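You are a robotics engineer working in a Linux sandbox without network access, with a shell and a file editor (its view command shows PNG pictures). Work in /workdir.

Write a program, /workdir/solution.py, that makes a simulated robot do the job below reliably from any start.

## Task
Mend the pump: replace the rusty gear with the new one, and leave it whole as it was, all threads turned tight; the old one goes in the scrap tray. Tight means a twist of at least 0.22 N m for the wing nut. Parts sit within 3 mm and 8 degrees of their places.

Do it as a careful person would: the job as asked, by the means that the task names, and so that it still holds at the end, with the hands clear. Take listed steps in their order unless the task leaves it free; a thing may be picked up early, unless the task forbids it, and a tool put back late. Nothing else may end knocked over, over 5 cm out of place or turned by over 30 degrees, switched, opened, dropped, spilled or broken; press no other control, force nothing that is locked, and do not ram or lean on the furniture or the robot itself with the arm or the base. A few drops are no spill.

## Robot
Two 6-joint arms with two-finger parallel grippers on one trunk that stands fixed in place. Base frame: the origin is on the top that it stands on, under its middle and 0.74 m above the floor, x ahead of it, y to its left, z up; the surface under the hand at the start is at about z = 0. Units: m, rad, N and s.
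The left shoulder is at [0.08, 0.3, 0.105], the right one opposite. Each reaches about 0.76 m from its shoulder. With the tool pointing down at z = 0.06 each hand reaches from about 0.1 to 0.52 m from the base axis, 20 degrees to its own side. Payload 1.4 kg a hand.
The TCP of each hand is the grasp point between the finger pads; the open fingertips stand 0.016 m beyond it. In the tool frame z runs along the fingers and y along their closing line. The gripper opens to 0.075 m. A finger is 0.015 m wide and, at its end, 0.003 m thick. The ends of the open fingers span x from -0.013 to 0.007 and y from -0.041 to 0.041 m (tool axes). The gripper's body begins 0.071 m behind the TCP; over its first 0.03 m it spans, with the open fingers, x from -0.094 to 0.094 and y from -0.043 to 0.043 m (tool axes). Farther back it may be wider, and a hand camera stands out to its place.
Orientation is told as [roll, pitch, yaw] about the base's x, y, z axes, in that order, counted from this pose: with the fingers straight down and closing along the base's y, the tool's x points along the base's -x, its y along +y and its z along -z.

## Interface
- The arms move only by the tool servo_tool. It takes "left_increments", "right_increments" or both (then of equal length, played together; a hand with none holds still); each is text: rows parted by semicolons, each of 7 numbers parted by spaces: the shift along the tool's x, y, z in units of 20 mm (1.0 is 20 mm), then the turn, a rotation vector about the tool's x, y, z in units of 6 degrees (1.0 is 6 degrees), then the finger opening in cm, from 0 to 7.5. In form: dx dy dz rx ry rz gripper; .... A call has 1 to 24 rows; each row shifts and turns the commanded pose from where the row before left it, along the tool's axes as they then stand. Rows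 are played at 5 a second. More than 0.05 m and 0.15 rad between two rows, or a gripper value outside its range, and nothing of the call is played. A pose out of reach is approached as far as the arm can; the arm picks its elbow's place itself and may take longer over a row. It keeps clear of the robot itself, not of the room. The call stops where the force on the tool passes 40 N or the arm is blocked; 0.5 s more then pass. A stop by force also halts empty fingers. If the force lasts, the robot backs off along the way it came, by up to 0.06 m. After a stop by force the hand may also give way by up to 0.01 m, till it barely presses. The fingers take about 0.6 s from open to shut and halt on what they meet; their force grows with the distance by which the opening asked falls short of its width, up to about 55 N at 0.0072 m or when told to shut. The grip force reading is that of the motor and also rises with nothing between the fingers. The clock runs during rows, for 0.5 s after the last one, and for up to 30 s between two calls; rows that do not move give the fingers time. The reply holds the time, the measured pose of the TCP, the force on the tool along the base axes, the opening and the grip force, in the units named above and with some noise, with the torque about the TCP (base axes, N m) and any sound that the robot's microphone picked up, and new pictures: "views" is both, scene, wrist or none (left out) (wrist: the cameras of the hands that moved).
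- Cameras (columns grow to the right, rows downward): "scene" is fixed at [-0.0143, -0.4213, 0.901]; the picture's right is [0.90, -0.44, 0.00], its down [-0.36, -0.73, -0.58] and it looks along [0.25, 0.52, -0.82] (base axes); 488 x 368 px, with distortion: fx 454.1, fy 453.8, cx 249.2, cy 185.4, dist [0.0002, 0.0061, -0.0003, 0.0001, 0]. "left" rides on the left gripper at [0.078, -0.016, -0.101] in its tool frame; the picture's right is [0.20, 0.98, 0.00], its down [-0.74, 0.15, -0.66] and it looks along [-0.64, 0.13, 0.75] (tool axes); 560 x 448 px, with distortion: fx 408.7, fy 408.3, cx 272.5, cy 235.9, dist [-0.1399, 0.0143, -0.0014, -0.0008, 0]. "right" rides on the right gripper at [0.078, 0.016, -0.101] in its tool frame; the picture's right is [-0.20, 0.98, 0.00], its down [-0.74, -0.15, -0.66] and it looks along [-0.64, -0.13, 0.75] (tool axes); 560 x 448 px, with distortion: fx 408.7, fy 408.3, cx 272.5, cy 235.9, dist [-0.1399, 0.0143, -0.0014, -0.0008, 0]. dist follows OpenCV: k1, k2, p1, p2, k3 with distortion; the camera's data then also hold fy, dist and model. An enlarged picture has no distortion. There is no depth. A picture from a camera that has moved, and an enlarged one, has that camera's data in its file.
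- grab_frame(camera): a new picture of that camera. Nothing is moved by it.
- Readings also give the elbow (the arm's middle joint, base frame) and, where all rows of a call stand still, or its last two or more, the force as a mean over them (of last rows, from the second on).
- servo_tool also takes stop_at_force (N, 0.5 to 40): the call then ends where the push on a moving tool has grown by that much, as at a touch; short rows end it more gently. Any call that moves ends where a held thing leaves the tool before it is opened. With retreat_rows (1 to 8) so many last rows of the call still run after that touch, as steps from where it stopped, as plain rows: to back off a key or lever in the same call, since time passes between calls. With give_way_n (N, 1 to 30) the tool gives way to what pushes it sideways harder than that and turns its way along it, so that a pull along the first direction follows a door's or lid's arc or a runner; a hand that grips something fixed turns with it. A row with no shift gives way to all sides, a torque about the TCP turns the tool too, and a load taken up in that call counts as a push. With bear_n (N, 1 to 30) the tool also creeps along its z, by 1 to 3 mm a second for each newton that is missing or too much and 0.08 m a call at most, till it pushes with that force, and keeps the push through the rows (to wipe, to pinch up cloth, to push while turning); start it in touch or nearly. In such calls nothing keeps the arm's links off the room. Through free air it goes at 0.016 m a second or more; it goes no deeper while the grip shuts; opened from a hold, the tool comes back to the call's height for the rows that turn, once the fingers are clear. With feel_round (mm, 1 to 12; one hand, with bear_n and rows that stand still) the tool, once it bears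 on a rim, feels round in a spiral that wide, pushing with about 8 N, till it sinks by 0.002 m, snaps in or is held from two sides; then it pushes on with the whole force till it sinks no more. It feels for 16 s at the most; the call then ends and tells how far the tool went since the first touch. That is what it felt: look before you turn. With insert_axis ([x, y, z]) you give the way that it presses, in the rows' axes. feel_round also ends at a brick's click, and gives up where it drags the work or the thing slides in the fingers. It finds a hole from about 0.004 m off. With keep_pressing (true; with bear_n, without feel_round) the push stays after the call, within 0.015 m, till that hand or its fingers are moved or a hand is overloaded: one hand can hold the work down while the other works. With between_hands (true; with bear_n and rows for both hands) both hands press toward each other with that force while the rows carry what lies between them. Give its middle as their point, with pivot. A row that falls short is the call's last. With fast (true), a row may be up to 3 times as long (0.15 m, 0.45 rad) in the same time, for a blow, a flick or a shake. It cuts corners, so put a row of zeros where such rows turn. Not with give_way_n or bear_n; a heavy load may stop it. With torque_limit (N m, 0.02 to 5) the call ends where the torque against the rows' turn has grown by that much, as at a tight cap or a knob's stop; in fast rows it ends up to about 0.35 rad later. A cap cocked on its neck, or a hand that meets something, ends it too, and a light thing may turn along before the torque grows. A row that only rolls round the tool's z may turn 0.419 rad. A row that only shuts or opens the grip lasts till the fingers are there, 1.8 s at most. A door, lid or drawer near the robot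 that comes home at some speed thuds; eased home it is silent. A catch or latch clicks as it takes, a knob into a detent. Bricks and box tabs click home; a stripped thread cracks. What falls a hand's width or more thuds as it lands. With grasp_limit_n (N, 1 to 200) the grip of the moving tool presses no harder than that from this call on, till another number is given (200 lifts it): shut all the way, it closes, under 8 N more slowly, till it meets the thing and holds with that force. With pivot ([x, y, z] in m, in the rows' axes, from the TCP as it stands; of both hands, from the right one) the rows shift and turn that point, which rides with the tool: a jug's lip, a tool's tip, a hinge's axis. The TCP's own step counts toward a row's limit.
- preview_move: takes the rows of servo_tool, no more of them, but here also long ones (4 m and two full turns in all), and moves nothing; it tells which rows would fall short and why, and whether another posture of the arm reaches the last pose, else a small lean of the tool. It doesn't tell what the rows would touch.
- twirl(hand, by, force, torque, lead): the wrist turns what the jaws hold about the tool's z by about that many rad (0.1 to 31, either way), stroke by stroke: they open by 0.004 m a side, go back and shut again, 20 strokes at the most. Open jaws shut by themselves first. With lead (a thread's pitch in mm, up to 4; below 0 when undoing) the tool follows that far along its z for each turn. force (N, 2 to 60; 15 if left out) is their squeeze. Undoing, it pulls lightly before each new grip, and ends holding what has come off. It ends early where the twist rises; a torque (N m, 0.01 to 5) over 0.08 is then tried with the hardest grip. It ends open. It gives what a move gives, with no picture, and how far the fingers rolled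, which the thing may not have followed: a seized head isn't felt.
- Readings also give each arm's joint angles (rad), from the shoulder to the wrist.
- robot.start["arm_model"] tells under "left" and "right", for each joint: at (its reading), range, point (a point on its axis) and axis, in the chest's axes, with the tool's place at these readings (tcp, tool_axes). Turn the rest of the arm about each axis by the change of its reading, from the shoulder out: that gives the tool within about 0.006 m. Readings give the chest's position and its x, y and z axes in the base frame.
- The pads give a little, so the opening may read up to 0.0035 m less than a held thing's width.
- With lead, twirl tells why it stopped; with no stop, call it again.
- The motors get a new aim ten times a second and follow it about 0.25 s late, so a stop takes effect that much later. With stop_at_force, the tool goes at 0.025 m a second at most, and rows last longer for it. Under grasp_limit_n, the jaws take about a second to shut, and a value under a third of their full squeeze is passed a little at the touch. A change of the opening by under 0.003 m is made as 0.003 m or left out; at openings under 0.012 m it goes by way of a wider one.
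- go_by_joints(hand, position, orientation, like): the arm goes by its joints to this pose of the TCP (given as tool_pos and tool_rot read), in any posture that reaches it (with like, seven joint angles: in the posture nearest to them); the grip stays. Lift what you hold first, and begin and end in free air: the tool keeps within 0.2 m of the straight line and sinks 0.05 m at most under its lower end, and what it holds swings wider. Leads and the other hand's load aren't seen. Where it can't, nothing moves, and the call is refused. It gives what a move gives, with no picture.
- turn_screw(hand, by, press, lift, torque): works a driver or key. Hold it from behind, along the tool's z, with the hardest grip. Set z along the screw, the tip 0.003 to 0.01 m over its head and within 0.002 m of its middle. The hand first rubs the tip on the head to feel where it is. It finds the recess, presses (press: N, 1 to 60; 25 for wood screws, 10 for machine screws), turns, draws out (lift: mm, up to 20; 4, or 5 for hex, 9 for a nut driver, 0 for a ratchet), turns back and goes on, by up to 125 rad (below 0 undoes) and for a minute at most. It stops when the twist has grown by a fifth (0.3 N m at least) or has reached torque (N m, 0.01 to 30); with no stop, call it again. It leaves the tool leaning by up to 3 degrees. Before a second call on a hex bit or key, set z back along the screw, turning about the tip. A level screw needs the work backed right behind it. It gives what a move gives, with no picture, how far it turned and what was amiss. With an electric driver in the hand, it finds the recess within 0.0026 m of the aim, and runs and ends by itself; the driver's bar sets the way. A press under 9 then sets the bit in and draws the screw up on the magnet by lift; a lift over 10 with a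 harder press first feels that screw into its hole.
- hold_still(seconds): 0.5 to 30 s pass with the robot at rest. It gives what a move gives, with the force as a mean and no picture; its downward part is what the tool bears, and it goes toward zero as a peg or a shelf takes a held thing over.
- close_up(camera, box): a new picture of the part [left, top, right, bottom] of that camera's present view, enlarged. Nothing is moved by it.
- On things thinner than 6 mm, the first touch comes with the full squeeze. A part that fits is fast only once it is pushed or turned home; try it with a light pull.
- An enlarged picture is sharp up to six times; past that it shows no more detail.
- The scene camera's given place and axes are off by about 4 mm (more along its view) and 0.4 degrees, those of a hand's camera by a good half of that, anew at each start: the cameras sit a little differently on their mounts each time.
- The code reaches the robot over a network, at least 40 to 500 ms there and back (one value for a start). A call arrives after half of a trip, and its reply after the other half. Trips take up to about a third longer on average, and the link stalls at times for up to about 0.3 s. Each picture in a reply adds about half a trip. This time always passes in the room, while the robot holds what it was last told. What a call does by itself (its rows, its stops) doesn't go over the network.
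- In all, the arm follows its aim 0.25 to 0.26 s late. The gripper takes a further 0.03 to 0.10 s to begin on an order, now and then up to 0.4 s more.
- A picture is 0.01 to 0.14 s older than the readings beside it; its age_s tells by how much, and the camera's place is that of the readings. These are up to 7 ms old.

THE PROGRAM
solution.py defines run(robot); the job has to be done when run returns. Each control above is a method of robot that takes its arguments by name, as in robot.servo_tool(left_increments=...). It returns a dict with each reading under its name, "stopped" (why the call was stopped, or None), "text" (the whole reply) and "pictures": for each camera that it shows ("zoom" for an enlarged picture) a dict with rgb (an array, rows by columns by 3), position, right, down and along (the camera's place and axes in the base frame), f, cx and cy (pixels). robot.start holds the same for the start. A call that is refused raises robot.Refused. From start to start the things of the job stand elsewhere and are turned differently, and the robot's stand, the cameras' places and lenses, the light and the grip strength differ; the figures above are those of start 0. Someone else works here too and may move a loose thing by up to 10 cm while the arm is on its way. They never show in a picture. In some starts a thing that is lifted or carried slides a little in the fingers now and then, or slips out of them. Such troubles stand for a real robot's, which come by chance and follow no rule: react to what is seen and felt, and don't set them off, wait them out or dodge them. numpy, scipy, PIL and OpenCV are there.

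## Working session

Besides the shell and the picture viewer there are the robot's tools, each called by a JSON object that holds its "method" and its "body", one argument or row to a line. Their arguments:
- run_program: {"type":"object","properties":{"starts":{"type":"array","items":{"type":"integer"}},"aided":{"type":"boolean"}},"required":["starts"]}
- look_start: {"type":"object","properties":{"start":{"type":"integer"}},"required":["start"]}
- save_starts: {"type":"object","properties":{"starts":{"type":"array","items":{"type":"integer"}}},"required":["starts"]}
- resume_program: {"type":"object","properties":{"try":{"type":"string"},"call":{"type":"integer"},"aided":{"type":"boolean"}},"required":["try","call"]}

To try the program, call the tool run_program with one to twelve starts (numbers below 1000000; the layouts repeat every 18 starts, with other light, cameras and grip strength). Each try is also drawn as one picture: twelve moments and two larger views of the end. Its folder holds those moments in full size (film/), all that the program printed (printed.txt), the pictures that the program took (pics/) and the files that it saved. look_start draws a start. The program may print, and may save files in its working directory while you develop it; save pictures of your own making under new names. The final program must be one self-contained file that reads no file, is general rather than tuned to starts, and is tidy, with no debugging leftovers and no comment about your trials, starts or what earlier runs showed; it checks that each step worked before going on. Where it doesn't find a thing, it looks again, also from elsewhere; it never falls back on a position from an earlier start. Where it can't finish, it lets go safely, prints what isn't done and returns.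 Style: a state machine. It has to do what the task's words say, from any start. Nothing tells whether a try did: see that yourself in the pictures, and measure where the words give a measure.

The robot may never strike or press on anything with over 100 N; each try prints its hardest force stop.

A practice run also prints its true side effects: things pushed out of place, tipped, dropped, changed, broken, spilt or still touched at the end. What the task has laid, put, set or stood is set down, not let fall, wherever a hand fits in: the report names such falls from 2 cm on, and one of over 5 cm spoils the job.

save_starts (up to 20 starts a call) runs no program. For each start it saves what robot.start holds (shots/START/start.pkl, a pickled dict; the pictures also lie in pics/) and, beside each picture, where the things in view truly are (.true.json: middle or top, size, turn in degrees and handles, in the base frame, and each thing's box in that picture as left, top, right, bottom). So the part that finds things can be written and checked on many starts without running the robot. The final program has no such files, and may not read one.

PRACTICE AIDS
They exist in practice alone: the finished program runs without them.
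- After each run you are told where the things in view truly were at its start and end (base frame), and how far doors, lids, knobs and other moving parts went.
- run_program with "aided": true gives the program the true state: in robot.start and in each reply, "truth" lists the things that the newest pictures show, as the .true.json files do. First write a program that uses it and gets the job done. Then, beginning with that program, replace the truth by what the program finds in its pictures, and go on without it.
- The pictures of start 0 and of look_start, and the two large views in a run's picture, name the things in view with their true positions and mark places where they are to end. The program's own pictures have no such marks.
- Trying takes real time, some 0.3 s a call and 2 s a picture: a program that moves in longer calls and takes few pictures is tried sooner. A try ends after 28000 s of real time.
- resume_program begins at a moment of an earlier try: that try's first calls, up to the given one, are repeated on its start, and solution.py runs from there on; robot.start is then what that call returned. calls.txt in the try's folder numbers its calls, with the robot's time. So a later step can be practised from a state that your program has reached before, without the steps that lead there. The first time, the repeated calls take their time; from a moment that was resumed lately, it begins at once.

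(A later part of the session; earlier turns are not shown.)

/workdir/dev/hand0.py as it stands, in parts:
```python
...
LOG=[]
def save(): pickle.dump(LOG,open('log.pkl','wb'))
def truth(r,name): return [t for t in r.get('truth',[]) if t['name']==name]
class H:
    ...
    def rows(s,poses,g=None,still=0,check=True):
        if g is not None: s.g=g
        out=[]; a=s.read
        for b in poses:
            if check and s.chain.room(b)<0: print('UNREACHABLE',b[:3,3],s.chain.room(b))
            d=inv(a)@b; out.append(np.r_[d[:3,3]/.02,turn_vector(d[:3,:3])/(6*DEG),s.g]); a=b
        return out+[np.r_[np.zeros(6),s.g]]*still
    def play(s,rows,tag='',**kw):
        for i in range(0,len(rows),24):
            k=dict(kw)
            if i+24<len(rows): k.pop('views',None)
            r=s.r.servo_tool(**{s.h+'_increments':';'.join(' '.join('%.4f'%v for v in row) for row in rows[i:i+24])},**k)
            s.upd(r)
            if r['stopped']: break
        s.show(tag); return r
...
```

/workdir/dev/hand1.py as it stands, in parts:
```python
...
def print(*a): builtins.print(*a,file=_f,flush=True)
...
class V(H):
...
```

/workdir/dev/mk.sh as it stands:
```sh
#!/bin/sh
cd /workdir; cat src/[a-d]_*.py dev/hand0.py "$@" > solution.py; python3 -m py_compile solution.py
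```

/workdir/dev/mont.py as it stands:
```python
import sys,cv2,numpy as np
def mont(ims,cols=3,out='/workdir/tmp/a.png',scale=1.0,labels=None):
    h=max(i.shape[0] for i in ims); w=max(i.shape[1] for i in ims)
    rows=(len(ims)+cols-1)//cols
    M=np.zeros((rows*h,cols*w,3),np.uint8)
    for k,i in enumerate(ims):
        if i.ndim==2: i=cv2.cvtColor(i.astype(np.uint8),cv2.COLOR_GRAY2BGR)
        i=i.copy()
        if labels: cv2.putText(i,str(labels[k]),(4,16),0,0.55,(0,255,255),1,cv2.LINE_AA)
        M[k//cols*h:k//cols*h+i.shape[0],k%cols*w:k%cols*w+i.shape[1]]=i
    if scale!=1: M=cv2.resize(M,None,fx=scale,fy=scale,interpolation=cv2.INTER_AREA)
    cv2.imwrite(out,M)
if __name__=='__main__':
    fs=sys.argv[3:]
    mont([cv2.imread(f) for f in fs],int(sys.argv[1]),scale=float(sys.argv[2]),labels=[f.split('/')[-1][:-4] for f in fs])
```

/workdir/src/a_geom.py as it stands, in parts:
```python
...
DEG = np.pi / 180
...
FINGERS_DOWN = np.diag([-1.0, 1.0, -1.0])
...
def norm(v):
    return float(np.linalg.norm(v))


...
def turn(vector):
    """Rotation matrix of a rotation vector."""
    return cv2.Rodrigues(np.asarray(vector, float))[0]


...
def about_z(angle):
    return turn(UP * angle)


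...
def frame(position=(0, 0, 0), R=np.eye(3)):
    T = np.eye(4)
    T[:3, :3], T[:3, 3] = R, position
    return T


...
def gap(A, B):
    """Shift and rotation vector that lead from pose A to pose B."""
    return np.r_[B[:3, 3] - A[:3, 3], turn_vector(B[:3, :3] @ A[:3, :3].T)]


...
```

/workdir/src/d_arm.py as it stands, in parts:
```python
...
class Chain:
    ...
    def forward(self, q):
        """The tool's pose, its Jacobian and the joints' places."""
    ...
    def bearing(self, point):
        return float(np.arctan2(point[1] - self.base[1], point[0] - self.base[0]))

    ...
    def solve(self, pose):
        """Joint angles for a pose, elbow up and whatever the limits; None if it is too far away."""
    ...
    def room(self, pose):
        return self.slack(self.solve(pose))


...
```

View /workdir/start0/pics/000_scene.png

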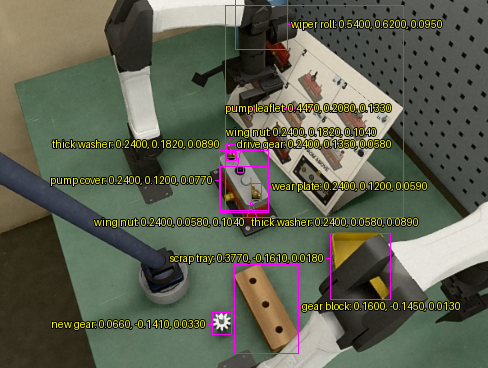

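```bash
cd /workdir; cat dev/e5.py | head -60; echo ------; cat dev/e6.py; ls runs/007_start1 runs/008_start1; cat shots/1/pics/*scene*.true.json | python3 -c "
import json,sys
d=json.load(sys.stdin)
for t in (d if isinstance(d,list) else d.get('things',d)): print(t)"
```

```text
def run(robot):
    L=V(robot,'left',M1); P=flat(.34,.12,0,-np.pi/2); M=whole(); L.g=0
    zoom(robot,'z1',[.34,.17,.12],16); zoom(robot,'z2',[.34,.058,.104],16)
    L.sight(M,P)
    L.servo(tool_pose([.34,.182,.135],np.pi/2),M,P,n=3); tr(L.last,'wing nut')
    r=L.rel([0,0,-22],stop_at_force=4,step=.002,tag='down',views='wrist'); tr(r,'wing nut')
    r=L.play(rollrows(-np.pi,0,.15),'in',bear_n=4,views='wrist'); tr(r,'wing nut')
    r=L.rel([0,0,8],stop_at_force=4,step=.002,tag='pull',views='wrist'); tr(r,'wing nut')
    if not r['stopped']: save(); return
    L.rel([0,0,-2])
    L.grip(4.8,grasp_limit_n=200); L.play(rollrows(np.pi,4.8),'back')
    for k in range(16):
        L.servo(tool_pose([.34,.182,max(.111,.118-.001*k)],np.pi/2),M,P,n=1)
        r=L.play(still(1.8,1)+rollrows(-np.pi,1.8,.4 if k<9 else .2),'in',torque_limit=.15,views='wrist'); tr(r,'wing nut')
        if r['stopped']: break
        L.play(still(4.8,2)+rollrows(np.pi,4.8),'back')
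    L.grip(0)
    for k in range(14):
        r=L.play(rollrows(-4*DEG,0)+still(0,3),'tight',views='wrist'); tr(r,'wing nut')
        if abs(L.tq[2])>.7: break
    save()
------
def run(robot):
    L=V(robot,'left',M1); P=flat(.34,.12,0,-np.pi/2); M=whole(); L.g=0
    L.play(still(4.8,2)+rollrows(np.pi,4.8)[:4]+rollrows(.4,4.8),'back')
    L.sight(M,P); y=truth(robot.start,'wing nut')[0]['yaw']*DEG
    yaw=np.pi/2+wrap(y+.15-np.pi/2,np.pi); 
    for k in range(12):
        L.to(tool_pose([.34,.182,max(.111,.114-.001*k)],yaw))
        r=L.play(still(1.2,2)+rollrows(-np.pi,1.2,.4 if k<4 else .2),'in',torque_limit=.15); tr(robot.grab_frame(camera='left'),'wing nut')
        if r['stopped']: break
        L.play(still(4.8,2)+rollrows(np.pi,4.8),'back')
    L.grip(0)
    for k in range(24):
        r=L.play(rollrows(-3*DEG,0)+still(0,3),'tight',views='wrist'); tr(r,'wing nut')
        if abs(L.tq[2])>1.3: break
    save()
runs/007_start1:
calls.txt
film
film.png
log.pkl
log.txt
pics
printed.txt
solution.py

runs/008_start1:
calls.txt
film
film.png
log.pkl
log.txt
pics
printed.txt
solution.py
z1.png
z2.png
{'name': 'drive gear', 'centre': [0.34, 0.135, 0.058], 'size': [0.036, 0.034, 0.082], 'yaw': -90.0, 'tilt': 0, 'foot_top_z': [0.017, 0.099], 'box': [223, 207, 228, 212]}
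{'name': 'new gear', 'centre': [0.252, 0.019, 0.033], 'size': [0.036, 0.034, 0.065], 'yaw': 174.0, 'tilt': 0, 'foot_top_z': [0.0, 0.065], 'box': [223, 257, 238, 278]}
{'name': 'wear plate', 'centre': [0.34, 0.12, 0.059], 'size': [0.15, 0.056, 0.008], 'yaw': -90.0, 'tilt': 0, 'foot_top_z': [0.055, 0.063], 'box': [205, 213, 256, 242]}
{'name': 'pump cover', 'centre': [0.34, 0.12, 0.077], 'size': [0.15, 0.056, 0.027], 'yaw': -90.0, 'tilt': 0, 'foot_top_z': [0.063, 0.09], 'box': [204, 197, 256, 239]}
{'name': 'thick washer', 'centre': [0.34, 0.182, 0.089], 'size': [0.022, 0.022, 0.008], 'yaw': -90.0, 'tilt': 0, 'foot_top_z': [0.085, 0.093], 'box': [210, 199, 218, 205]}
{'name': 'thick washer', 'centre': [0.34, 0.058, 0.089], 'size': [0.022, 0.022, 0.008], 'yaw': -90.0, 'tilt': 0, 'foot_top_z': [0.085, 0.093], 'box': [241, 223, 250, 230]}
{'name': 'wing nut', 'centre': [0.34, 0.182, 0.104], 'size': [0.039, 0.016, 0.021], 'yaw': -90.0, 'tilt': 0, 'foot_top_z': [0.093, 0.114], 'box': [208, 191, 219, 203]}
{'name': 'wing nut', 'centre': [0.34, 0.058, 0.104], 'size': [0.039, 0.016, 0.021], 'yaw': -90.0, 'tilt': 0, 'foot_top_z': [0.093, 0.114], 'box': [240, 215, 252, 226]}
{'name': 'scrap', 'top': [0.41, -0.156, 0.004], 'size': [0.144, 0.104], 'yaw': -93.0}
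{'name': 'scrap tray', 'centre': [0.41, -0.156, 0.018], 'size': [0.15, 0.11, 0.035], 'yaw': -93.0, 'tilt': 0, 'foot_top_z': [0.0, 0.035], 'box': [291, 262, 366, 312]}
{'name': 'gear block', 'centre': [0.26, -0.145, 0.013], 'size': [0.17, 0.06, 0.026], 'yaw': -90.0, 'tilt': 0, 'foot_top_z': [0.0, 0.026], 'box': [247, 280, 293, 331]}
{'name': 'pump leaflet', 'centre': [0.64, 0.008, 0.133], 'size': [0.42, 0.193, 0.265], 'yaw': -88.0, 'tilt': 0, 'foot_top_z': [0.0, 0.265], 'box': [259, 93, 432, 264]}
{'name': 'wiper roll', 'centre': [0.64, 0.62, 0.095], 'size': [0.15, 0.15, 0.19], 'yaw': -90.0, 'tilt': 0, 'foot_top_z': [0.0, 0.19], 'box': [176, 68, 202, 132]}
```

```bash
cd /workdir; ls runs/007_start1/pics | head -80 | tr '\n' ' '; ls runs/008_start1/pics | head -20 | tr '\n' ' '; python3 dev/mont.py 3 0.9 $(ls runs/008_start1/pics/*left.png | head -4) runs/008_start1/z1.png runs/008_start1/z2.png
```

```text
000_left.json 000_left.png 000_right.json 000_right.png 000_scene.json 000_scene.png 001_left.json 001_left.png 002_left.json 002_left.png 004_left.json 004_left.png 005_left.json 005_left.png 007_left.json 007_left.png 011_left.json 011_left.png 014_left.json 014_left.png 018_left.json 018_left.png 019_left.json 019_left.png 022_left.json 022_left.png 026_left.json 026_left.png 027_left.json 027_left.png 030_left.json 030_left.png 034_left.json 034_left.png 035_left.json 035_left.png 038_left.json 038_left.png 039_left.json 039_left.png 043_left.json 043_left.png 044_left.json 044_left.png 047_left.json 047_left.png 048_left.json 048_left.png 052_left.json 052_left.png 053_left.json 053_left.png 056_left.json 056_left.png 057_left.json 057_left.png 061_left.json 061_left.png 064_left.json 064_left.png 065_left.json 065_left.png 069_left.json 069_left.png 072_left.json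 072_left.png 073_left.json 073_left.png 077_left.json 077_left.png 079_left.json 079_left.png 081_left.json 081_left.png 084_left.json 084_left.png 085_left.json 085_left.png 088_left.json 088_left.png 108_left.json 108_left.png 109_scene.json 109_scene.png 110_zoom.json 110_zoom.png 111_scene.json 111_scene.png 112_zoom.json 112_zoom.png 113_left.json 113_left.png 114_left.json 114_left.png 115_left.json 115_left.png 116_left.json 116_left.png 117_left.json 117_left.png 
```

View /workdir/tmp/a.png

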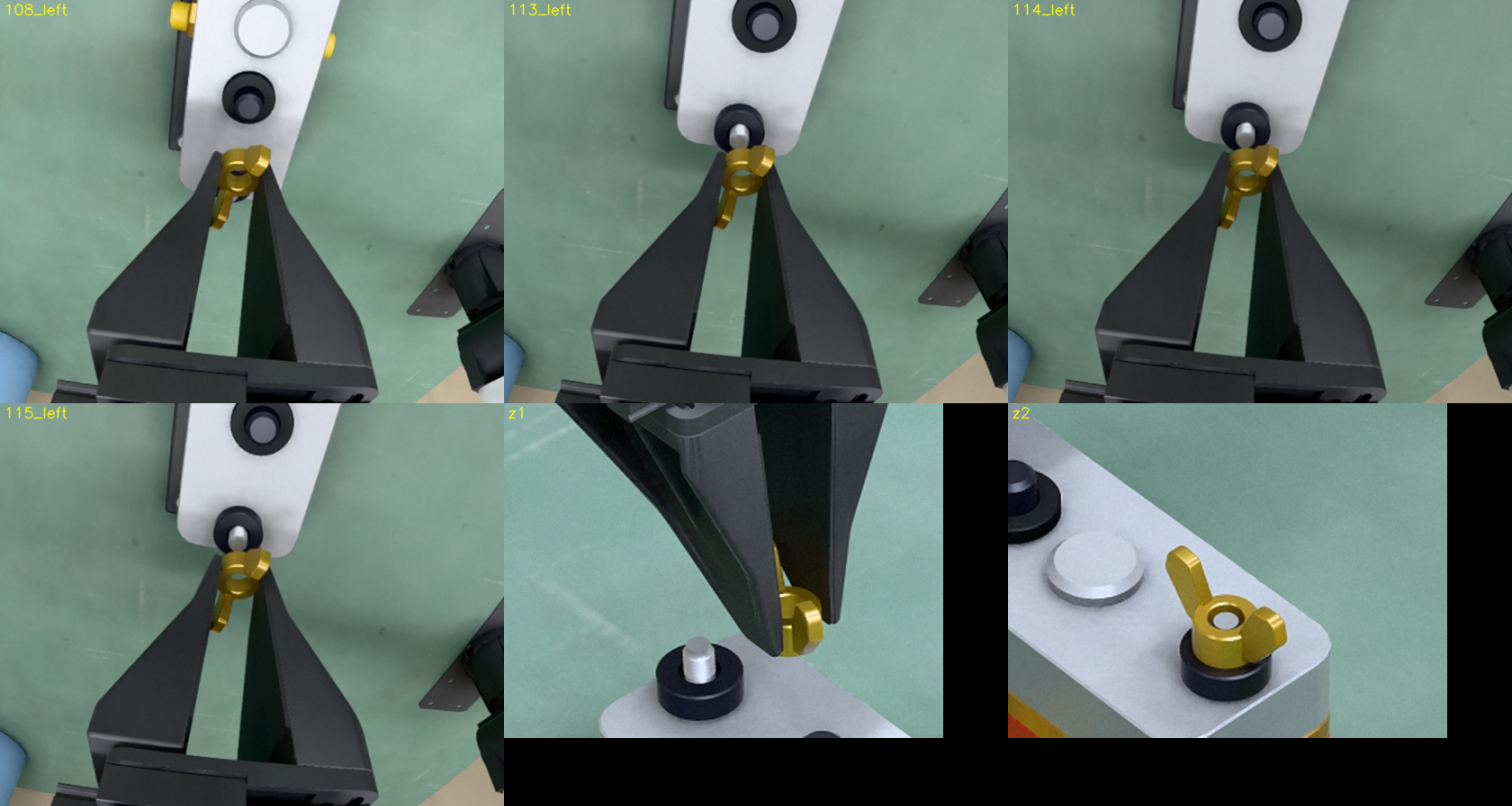

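```bash
cd /workdir; cat > dev/e7.py <<'EOF'
def survey_pose(chain,side,b,r,z,rel,lean):
    s=1 if side=='left' else -1
    b,rel,lean=s*b*DEG,s*rel*DEG,lean*DEG
    return frame(chain.base+[r*np.cos(b),r*np.sin(b),z],about_z(b)@turn((0,-lean,0))@about_z(rel)@FINGERS_DOWN)
def travel(h,T,g=None,**kw):
    a,b=h.chain.solve(h.read),h.chain.solve(T)
    n=1
    while True:
        ps=[h.chain.forward(a+(b-a)*k/n)[0] for k in range(n+1)]
        ds=np.array([gap(p,q) for p,q in zip(ps,ps[1:])])
        if np.linalg.norm(ds[:,:3],axis=1).max()<.035 and np.linalg.norm(ds[:,3:],axis=1).max()<.14: break
        n+=1
    return h.play(h.rows(ps[1:],g,1,check=False),'travel',**kw)
def run(robot):
    LOG.append(('start','',robot.start))
    import json
    tt=truth(robot.start,'pump cover')
    c=np.array(tt[0]['centre']) if tt else np.array([.34,.12,.07])
    for side in ('right','left'):
        h=V(robot,side)
        d=h.read[:3,3]-h.chain.base; b=np.arctan2(d[1],d[0])
        travel(h,frame(h.chain.base+[.22*np.cos(b),.22*np.sin(b),.19],about_z(b)@turn((0,-.2,0))@FINGERS_DOWN),g=0,views='wrist')
        for p in [(45,.22,.26,88,24),(-15,.22,.21,88,12),(15,.18,.2,-22,12),(-30,.18,.2,-66,12),(-45,.14,.2,-88,24)]:
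            travel(h,survey_pose(h.chain,side,*p),views='wrist')
        s=1 if side=='left' else -1
        b=h.chain.bearing(c); r=norm((c-h.chain.base)[:2])
        for db,rr,z,rel,lean in [(0,r-.06,.2,0,15),(8,r-.04,.19,-50,20),(-8,r-.04,.19,50,20),(0,r-.1,.17,0,5)]:
            T=survey_pose(h.chain,side,s*b/DEG+db,min(rr,.33),z,rel,lean)
            if h.chain.room(T)>0: travel(h,T,views='wrist')
        travel(h,survey_pose(h.chain,side,30,.17,.18,0,5),views='both')
    save()
EOF
sh dev/mk.sh dev/hand1.py dev/e7.py
```

```text
(no output)
```

{"method": "run_program", "body": {
  "starts": [36,38,39,41,42,44,45,48,49,50,51,53],
  "aided": true
}}

```text
start 36: the program ran to its end; ended at 61 s after 22 calls; force stops 0; side effects: none; picture: runs/010_start36/film.png
truly, at the start (base frame, m): drive gear middle [0.24, 0.135, 0.058], turned -90.0 degrees; new gear middle [0.066, -0.141, 0.033], turned -76.0 degrees; wear plate middle [0.24, 0.12, 0.059], turned -90.0 degrees; pump cover middle [0.24, 0.12, 0.077], turned -90.0 degrees; thick washer middle [0.24, 0.182, 0.089], turned -90.0 degrees; thick washer middle [0.24, 0.058, 0.089], turned -90.0 degrees; wing nut middle [0.24, 0.182, 0.104], turned -90.0 degrees; wing nut middle [0.24, 0.058, 0.104], turned -90.0 degrees; scrap top [0.377, -0.161, 0.004], turned -117.0 degrees; pump leaflet middle [0.447, 0.208, 0.133], turned -81.0 degrees; scrap tray middle [0.377, -0.161, 0.018], turned -117.0 degrees; gear block middle [0.16, -0.145, 0.013], turned -90.0 degrees; wiper roll middle [0.54, 0.62, 0.095], turned -90.0 degrees
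truly, at the end (base frame, m): new gear middle [0.066, -0.141, 0.033], turned -76.0 degrees; pump cover middle [0.24, 0.12, 0.077], turned -90.0 degrees; wing nut middle [0.24, 0.058, 0.104], turned -90.0 degrees; scrap top [0.377, -0.161, 0.004], turned -117.0 degrees; gear block middle [0.16, -0.145, 0.013], turned -90.0 degrees; pump leaflet middle [0.447, 0.208, 0.133], turned -81.0 degrees; scrap tray middle [0.377, -0.161, 0.018], turned -117.0 degrees

start 38: the program ran to its end; ended at 63 s after 22 calls; force stops 0; side effects: none; picture: runs/010_start38/film.png
truly, at the start (base frame, m): drive gear middle [0.34, 0.235, 0.058], turned -90.0 degrees; new gear middle [0.305, -0.041, 0.017], turned 69.0 degrees; wear plate middle [0.34, 0.22, 0.059], turned -90.0 degrees; pump cover middle [0.34, 0.22, 0.077], turned -90.0 degrees; thick washer middle [0.34, 0.282, 0.089], turned -90.0 degrees; thick washer middle [0.34, 0.158, 0.089], turned -90.0 degrees; wing nut middle [0.34, 0.282, 0.104], turned -90.0 degrees; wing nut middle [0.34, 0.158, 0.104], turned -90.0 degrees; pump leaflet middle [0.594, 0.219, 0.133], turned -85.0 degrees; scrap tray middle [0.393, -0.015, 0.018], turned -77.0 degrees; gear block middle [0.224, -0.052, 0.013], turned -101.0 degrees
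truly, at the end (base frame, m): drive gear middle [0.34, 0.235, 0.058], turned -90.0 degrees; new gear middle [0.305, -0.041, 0.017], turned 69.0 degrees; wear plate middle [0.34, 0.22, 0.059], turned -90.0 degrees; pump cover middle [0.34, 0.22, 0.077], turned -90.0 degrees; thick washer middle [0.34, 0.282, 0.089], turned -90.0 degrees; thick washer middle [0.34, 0.158, 0.089], turned -90.0 degrees; wing nut middle [0.34, 0.282, 0.104], turned -90.0 degrees; wing nut middle [0.34, 0.158, 0.104], turned -90.0 degrees; scrap top [0.393, -0.015, 0.004], turned -77.0 degrees; gear block middle [0.224, -0.052, 0.013], turned -101.0 degrees; pump leaflet middle [0.594, 0.219, 0.133], turned -85.0 degrees; scrap tray middle [0.393, -0.015, 0.018], turned -77.0 degrees

start 39: the program ran to its end; ended at 66 s after 22 calls; force stops 0; side effects: none; picture: runs/010_start39/film.png
truly, at the start (base frame, m): drive gear middle [0.34, 0.135, 0.058], turned -90.0 degrees; new gear middle [0.186, 0.187, 0.033], turned 130.0 degrees; wear plate middle [0.34, 0.12, 0.059], turned -90.0 degrees; pump cover middle [0.34, 0.12, 0.077], turned -90.0 degrees; thick washer middle [0.34, 0.182, 0.089], turned -90.0 degrees; thick washer middle [0.34, 0.058, 0.089], turned -90.0 degrees; wing nut middle [0.34, 0.182, 0.104], turned -90.0 degrees; wing nut middle [0.34, 0.058, 0.104], turned -90.0 degrees; scrap top [0.421, -0.149, 0.004], turned -63.0 degrees; pump leaflet middle [0.552, 0.201, 0.133], turned -100.0 degrees; scrap tray middle [0.421, -0.149, 0.018], turned -63.0 degrees; gear block middle [0.26, -0.145, 0.013], turned -90.0 degrees; wiper roll middle [0.64, 0.62, 0.095], turned -90.0 degrees
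truly, at the end (base frame, m): new gear middle [0.186, 0.187, 0.033], turned 130.0 degrees; wear plate middle [0.34, 0.12, 0.059], turned -90.0 degrees; pump cover middle [0.34, 0.12, 0.077], turned -90.0 degrees; thick washer middle [0.34, 0.182, 0.089], turned -90.0 degrees; wing nut middle [0.34, 0.182, 0.104], turned -90.0 degrees; gear block middle [0.26, -0.145, 0.013], turned -90.0 degrees; scrap tray middle [0.421, -0.149, 0.018], turned -63.0 degrees; pump leaflet middle [0.552, 0.201, 0.133], turned -100.0 degrees

start 41: the program ran to its end; ended at 66 s after 22 calls; force stops 0; side effects: none; picture: runs/010_start41/film.png
truly, at the start (base frame, m): drive gear middle [0.29, 0.085, 0.058], turned -90.0 degrees; new gear middle [0.172, 0.055, 0.033], turned 0.0 degrees; wear plate middle [0.29, 0.07, 0.059], turned -90.0 degrees; pump cover middle [0.29, 0.07, 0.077], turned -90.0 degrees; thick washer middle [0.29, 0.132, 0.089], turned -90.0 degrees; thick washer middle [0.29, 0.008, 0.089], turned -90.0 degrees; wing nut middle [0.29, 0.132, 0.104], turned -90.0 degrees; wing nut middle [0.29, 0.008, 0.104], turned -90.0 degrees; scrap top [0.364, -0.15, 0.004], turned -100.0 degrees; pump leaflet middle [0.509, 0.182, 0.133], turned -86.0 degrees; scrap tray middle [0.364, -0.15, 0.018], turned -100.0 degrees; gear block middle [0.21, -0.195, 0.013], turned -90.0 degrees; wiper roll middle [0.59, 0.57, 0.095], turned -90.0 degrees
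truly, at the end (base frame, m): pump cover middle [0.29, 0.07, 0.077], turned -90.0 degrees; wing nut middle [0.29, 0.132, 0.104], turned -90.0 degrees; gear block middle [0.21, -0.195, 0.013], turned -90.0 degrees; scrap tray middle [0.364, -0.15, 0.018], turned -100.0 degrees; pump leaflet middle [0.509, 0.182, 0.133], turned -86.0 degrees; wiper roll middle [0.59, 0.57, 0.095], turned -90.0 degrees

start 42: the program ran to its end; ended at 62 s after 22 calls; force stops 0; side effects: none; picture: runs/010_start42/film.png
truly, at the start (base frame, m): drive gear middle [0.34, 0.085, 0.058], turned -90.0 degrees; new gear middle [0.435, 0.035, 0.033], turned -17.0 degrees; wear plate middle [0.34, 0.07, 0.059], turned -90.0 degrees; pump cover middle [0.34, 0.07, 0.077], turned -90.0 degrees; thick washer middle [0.34, 0.132, 0.089], turned -90.0 degrees; thick washer middle [0.34, 0.008, 0.089], turned -90.0 degrees; wing nut middle [0.34, 0.132, 0.104], turned -90.0 degrees; wing nut middle [0.34, 0.008, 0.104], turned -90.0 degrees; scrap top [0.414, -0.174, 0.004], turned -95.0 degrees; scrap tray middle [0.414, -0.174, 0.018], turned -95.0 degrees; gear block middle [0.26, -0.195, 0.013], turned -90.0 degrees; pump leaflet middle [0.601, 0.131, 0.133], turned -86.0 degrees; wiper roll middle [0.64, 0.57, 0.095], turned -90.0 degrees
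truly, at the end (base frame, m): drive gear middle [0.34, 0.085, 0.058], turned -90.0 degrees; new gear middle [0.435, 0.035, 0.033], turned -17.0 degrees; wear plate middle [0.34, 0.07, 0.059], turned -90.0 degrees; pump cover middle [0.34, 0.07, 0.077], turned -90.0 degrees; thick washer middle [0.34, 0.132, 0.089], turned -90.0 degrees; thick washer middle [0.34, 0.008, 0.089], turned -90.0 degrees; wing nut middle [0.34, 0.132, 0.104], turned -90.0 degrees; wing nut middle [0.34, 0.008, 0.104], turned -90.0 degrees; gear block middle [0.26, -0.195, 0.013], turned -90.0 degrees; scrap tray middle [0.414, -0.174, 0.018], turned -95.0 degrees

start 44: the program ran to its end; ended at 62 s after 22 calls; force stops 0; side effects: none; picture: runs/010_start44/film.png
truly, at the start (base frame, m): drive gear middle [0.34, 0.135, 0.058], turned -90.0 degrees; new gear middle [0.22, 0.186, 0.033], turned -95.0 degrees; wear plate middle [0.34, 0.12, 0.059], turned -90.0 degrees; pump cover middle [0.34, 0.12, 0.077], turned -90.0 degrees; thick washer middle [0.34, 0.182, 0.089], turned -90.0 degrees; thick washer middle [0.34, 0.058, 0.089], turned -90.0 degrees; wing nut middle [0.34, 0.182, 0.104], turned -90.0 degrees; wing nut middle [0.34, 0.058, 0.104], turned -90.0 degrees; scrap top [0.453, -0.137, 0.004], turned -56.0 degrees; pump leaflet middle [0.58, 0.214, 0.133], turned -84.0 degrees; scrap tray middle [0.453, -0.137, 0.018], turned -56.0 degrees; gear block middle [0.26, -0.145, 0.013], turned -90.0 degrees; wiper roll middle [0.64, 0.62, 0.095], turned -90.0 degrees
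truly, at the end (base frame, m): new gear middle [0.22, 0.186, 0.033], turned -95.0 degrees; scrap top [0.453, -0.137, 0.004], turned -56.0 degrees; gear block middle [0.26, -0.145, 0.013], turned -90.0 degrees; scrap tray middle [0.453, -0.137, 0.018], turned -56.0 degrees; pump leaflet middle [0.58, 0.214, 0.133], turned -84.0 degrees

start 45: the program ran to its end; ended at 62 s after 22 calls; force stops 0; side effects: none; picture: runs/010_start45/film.png
truly, at the start (base frame, m): drive gear middle [0.24, 0.135, 0.058], turned -90.0 degrees; new gear middle [0.348, 0.054, 0.033], turned 14.0 degrees; wear plate middle [0.24, 0.12, 0.059], turned -90.0 degrees; pump cover middle [0.24, 0.12, 0.077], turned -90.0 degrees; thick washer middle [0.24, 0.182, 0.089], turned -90.0 degrees; thick washer middle [0.24, 0.058, 0.089], turned -90.0 degrees; wing nut middle [0.24, 0.182, 0.104], turned -90.0 degrees; wing nut middle [0.24, 0.058, 0.104], turned -90.0 degrees; scrap top [0.295, -0.116, 0.004], turned -78.0 degrees; pump leaflet middle [0.499, 0.2, 0.133], turned -86.0 degrees; scrap tray middle [0.295, -0.116, 0.018], turned -78.0 degrees; gear block middle [0.16, -0.145, 0.013], turned -90.0 degrees; wiper roll middle [0.54, 0.62, 0.095], turned -90.0 degrees
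truly, at the end (base frame, m): drive gear middle [0.24, 0.135, 0.058], turned -90.0 degrees; new gear middle [0.348, 0.054, 0.033], turned 14.0 degrees; wear plate middle [0.24, 0.12, 0.059], turned -90.0 degrees; pump cover middle [0.24, 0.12, 0.077], turned -90.0 degrees; thick washer middle [0.24, 0.182, 0.089], turned -90.0 degrees; thick washer middle [0.24, 0.058, 0.089], turned -90.0 degrees; wing nut middle [0.24, 0.182, 0.104], turned -90.0 degrees; wing nut middle [0.24, 0.058, 0.104], turned -90.0 degrees; gear block middle [0.16, -0.145, 0.013], turned -90.0 degrees; scrap tray middle [0.295, -0.116, 0.018], turned -78.0 degrees; pump leaflet middle [0.499, 0.2, 0.133], turned -86.0 degrees; wiper roll middle [0.54, 0.62, 0.095], turned -90.0 degrees

start 48: the program ran to its end; ended at 66 s after 22 calls; force stops 0; side effects: none; picture: runs/010_start48/film.png
truly, at the start (base frame, m): drive gear middle [0.34, 0.035, 0.058], turned -90.0 degrees; new gear middle [0.37, -0.225, 0.033], turned 119.0 degrees; wear plate middle [0.34, 0.02, 0.059], turned -90.0 degrees; pump cover middle [0.34, 0.02, 0.077], turned -90.0 degrees; thick washer middle [0.34, 0.082, 0.089], turned -90.0 degrees; thick washer middle [0.34, -0.042, 0.089], turned -90.0 degrees; wing nut middle [0.34, 0.082, 0.104], turned -90.0 degrees; wing nut middle [0.34, -0.042, 0.104], turned -90.0 degrees; scrap top [0.165, 0.014, 0.004], turned 122.0 degrees; gear block middle [0.26, -0.245, 0.013], turned -90.0 degrees; pump leaflet middle [0.55, 0.137, 0.133], turned -82.0 degrees; wiper roll middle [0.64, 0.52, 0.095], turned -90.0 degrees; scrap tray middle [0.165, 0.014, 0.018], turned 122.0 degrees
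truly, at the end (base frame, m): drive gear middle [0.34, 0.035, 0.058], turned -90.0 degrees; new gear middle [0.37, -0.225, 0.033], turned 119.0 degrees; wear plate middle [0.34, 0.02, 0.059], turned -90.0 degrees; pump cover middle [0.34, 0.02, 0.077], turned -90.0 degrees; thick washer middle [0.34, 0.082, 0.089], turned -90.0 degrees; thick washer middle [0.34, -0.042, 0.089], turned -90.0 degrees; wing nut middle [0.34, 0.082, 0.104], turned -90.0 degrees; wing nut middle [0.34, -0.042, 0.104], turned -90.0 degrees; scrap top [0.165, 0.014, 0.004], turned 122.0 degrees; gear block middle [0.26, -0.245, 0.013], turned -90.0 degrees; scrap tray middle [0.165, 0.014, 0.018], turned 122.0 degrees; pump leaflet middle [0.55, 0.137, 0.133], turned -82.0 degrees

start 49: the program ran to its end; ended at 60 s after 22 calls; force stops 0; side effects: none; picture: runs/010_start49/film.png
truly, at the start (base frame, m): drive gear middle [0.336, 0.067, 0.058], turned -135.0 degrees; new gear middle [0.429, 0.023, 0.033], turned -29.0 degrees; wear plate middle [0.325, 0.057, 0.059], turned -135.0 degrees; pump cover middle [0.325, 0.057, 0.077], turned -135.0 degrees; thick washer middle [0.369, 0.1, 0.089], turned -135.0 degrees; thick washer middle [0.281, 0.013, 0.089], turned -135.0 degrees; wing nut middle [0.369, 0.1, 0.104], turned -135.0 degrees; wing nut middle [0.281, 0.013, 0.104], turned -135.0 degrees; scrap top [0.256, -0.12, 0.004], turned -4.0 degrees; scrap tray middle [0.256, -0.12, 0.018], turned -4.0 degrees; pump leaflet middle [0.534, -0.145, 0.133], turned -135.0 degrees; gear block middle [0.081, -0.074, 0.013], turned -135.0 degrees
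truly, at the end (base frame, m): drive gear middle [0.336, 0.067, 0.058], turned -135.0 degrees; new gear middle [0.429, 0.023, 0.033], turned -29.0 degrees; wear plate middle [0.325, 0.057, 0.059], turned -135.0 degrees; pump cover middle [0.325, 0.057, 0.077], turned -135.0 degrees; thick washer middle [0.369, 0.1, 0.089], turned -135.0 degrees; thick washer middle [0.281, 0.013, 0.089], turned -135.0 degrees; wing nut middle [0.369, 0.1, 0.104], turned -135.0 degrees; wing nut middle [0.281, 0.013, 0.104], turned -135.0 degrees; scrap top [0.256, -0.12, 0.004], turned -4.0 degrees; scrap tray middle [0.256, -0.12, 0.018], turned -4.0 degrees; gear block middle [0.081, -0.074, 0.013], turned -135.0 degrees; pump leaflet middle [0.534, -0.145, 0.133], turned -135.0 degrees

start 50: the program ran to its end; ended at 63 s after 22 calls; force stops 0; side effects: none; picture: runs/010_start50/film.png
truly, at the start (base frame, m): drive gear middle [0.29, 0.085, 0.058], turned -90.0 degrees; new gear middle [0.297, -0.082, 0.033], turned 160.0 degrees; wear plate middle [0.29, 0.07, 0.059], turned -90.0 degrees; pump cover middle [0.29, 0.07, 0.077], turned -90.0 degrees; thick washer middle [0.29, 0.132, 0.089], turned -90.0 degrees; thick washer middle [0.29, 0.008, 0.089], turned -90.0 degrees; wing nut middle [0.29, 0.132, 0.104], turned -90.0 degrees; wing nut middle [0.29, 0.008, 0.104], turned -90.0 degrees; scrap top [0.353, -0.206, 0.004], turned -92.0 degrees; pump leaflet middle [0.482, 0.18, 0.133], turned -88.0 degrees; scrap tray middle [0.353, -0.206, 0.018], turned -92.0 degrees; gear block middle [0.21, -0.195, 0.013], turned -90.0 degrees; wiper roll middle [0.59, 0.57, 0.095], turned -90.0 degrees
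truly, at the end (base frame, m): new gear middle [0.297, -0.082, 0.033], turned 160.0 degrees; wear plate middle [0.29, 0.07, 0.059], turned -90.0 degrees; pump cover middle [0.29, 0.07, 0.077], turned -90.0 degrees; thick washer middle [0.29, 0.008, 0.089], turned -90.0 degrees; wing nut middle [0.29, 0.008, 0.104], turned -90.0 degrees; scrap top [0.353, -0.206, 0.004], turned -92.0 degrees; gear block middle [0.21, -0.195, 0.013], turned -90.0 degrees; scrap tray middle [0.353, -0.206, 0.018], turned -92.0 degrees; pump leaflet middle [0.482, 0.18, 0.133], turned -88.0 degrees; wiper roll middle [0.59, 0.57, 0.095], turned -90.0 degrees

start 51: the program ran to its end; ended at 65 s after 22 calls; force stops 0; side effects: none; picture: runs/010_start51/film.png
truly, at the start (base frame, m): drive gear middle [0.34, 0.135, 0.058], turned -90.0 degrees; new gear middle [0.093, 0.064, 0.033], turned 132.0 degrees; wear plate middle [0.34, 0.12, 0.059], turned -90.0 degrees; pump cover middle [0.34, 0.12, 0.077], turned -90.0 degrees; thick washer middle [0.34, 0.182, 0.089], turned -90.0 degrees; thick washer middle [0.34, 0.058, 0.089], turned -90.0 degrees; wing nut middle [0.34, 0.182, 0.104], turned -90.0 degrees; wing nut middle [0.34, 0.058, 0.104], turned -90.0 degrees; scrap top [0.441, -0.138, 0.004], turned -111.0 degrees; pump leaflet middle [0.558, 0.209, 0.133], turned -103.0 degrees; scrap tray middle [0.441, -0.138, 0.018], turned -111.0 degrees; gear block middle [0.26, -0.145, 0.013], turned -90.0 degrees; wiper roll middle [0.64, 0.62, 0.095], turned -90.0 degrees
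truly, at the end (base frame, m): drive gear middle [0.34, 0.135, 0.058], turned -90.0 degrees; new gear middle [0.093, 0.064, 0.033], turned 132.0 degrees; wear plate middle [0.34, 0.12, 0.059], turned -90.0 degrees; pump cover middle [0.34, 0.12, 0.077], turned -90.0 degrees; thick washer middle [0.34, 0.182, 0.089], turned -90.0 degrees; thick washer middle [0.34, 0.058, 0.089], turned -90.0 degrees; wing nut middle [0.34, 0.182, 0.104], turned -90.0 degrees; wing nut middle [0.34, 0.058, 0.104], turned -90.0 degrees; gear block middle [0.26, -0.145, 0.013], turned -90.0 degrees; scrap tray middle [0.441, -0.138, 0.018], turned -111.0 degrees; pump leaflet middle [0.558, 0.209, 0.133], turned -103.0 degrees

start 53: the program ran to its end; ended at 60 s after 22 calls; force stops 0; side effects: none; picture: runs/010_start53/film.png
truly, at the start (base frame, m): drive gear middle [0.29, 0.085, 0.058], turned -90.0 degrees; new gear middle [0.385, -0.01, 0.033], turned 82.0 degrees; wear plate middle [0.29, 0.07, 0.059], turned -90.0 degrees; pump cover middle [0.29, 0.07, 0.077], turned -90.0 degrees; thick washer middle [0.29, 0.132, 0.089], turned -90.0 degrees; thick washer middle [0.29, 0.008, 0.089], turned -90.0 degrees; wing nut middle [0.29, 0.132, 0.104], turned -90.0 degrees; wing nut middle [0.29, 0.008, 0.104], turned -90.0 degrees; scrap tray middle [0.344, -0.18, 0.018], turned -111.0 degrees; gear block middle [0.21, -0.195, 0.013], turned -90.0 degrees; pump leaflet middle [0.586, -0.018, 0.133], turned -92.0 degrees; wiper roll middle [0.59, 0.57, 0.095], turned -90.0 degrees
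truly, at the end (base frame, m): drive gear middle [0.29, 0.085, 0.058], turned -90.0 degrees; new gear middle [0.385, -0.01, 0.033], turned 82.0 degrees; wear plate middle [0.29, 0.07, 0.059], turned -90.0 degrees; pump cover middle [0.29, 0.07, 0.077], turned -90.0 degrees; thick washer middle [0.29, 0.132, 0.089], turned -90.0 degrees; thick washer middle [0.29, 0.008, 0.089], turned -90.0 degrees; wing nut middle [0.29, 0.132, 0.104], turned -90.0 degrees; wing nut middle [0.29, 0.008, 0.104], turned -90.0 degrees; gear block middle [0.21, -0.195, 0.013], turned -90.0 degrees; scrap tray middle [0.344, -0.18, 0.018], turned -111.0 degrees; wiper roll middle [0.59, 0.57, 0.095], turned -90.0 degrees
```

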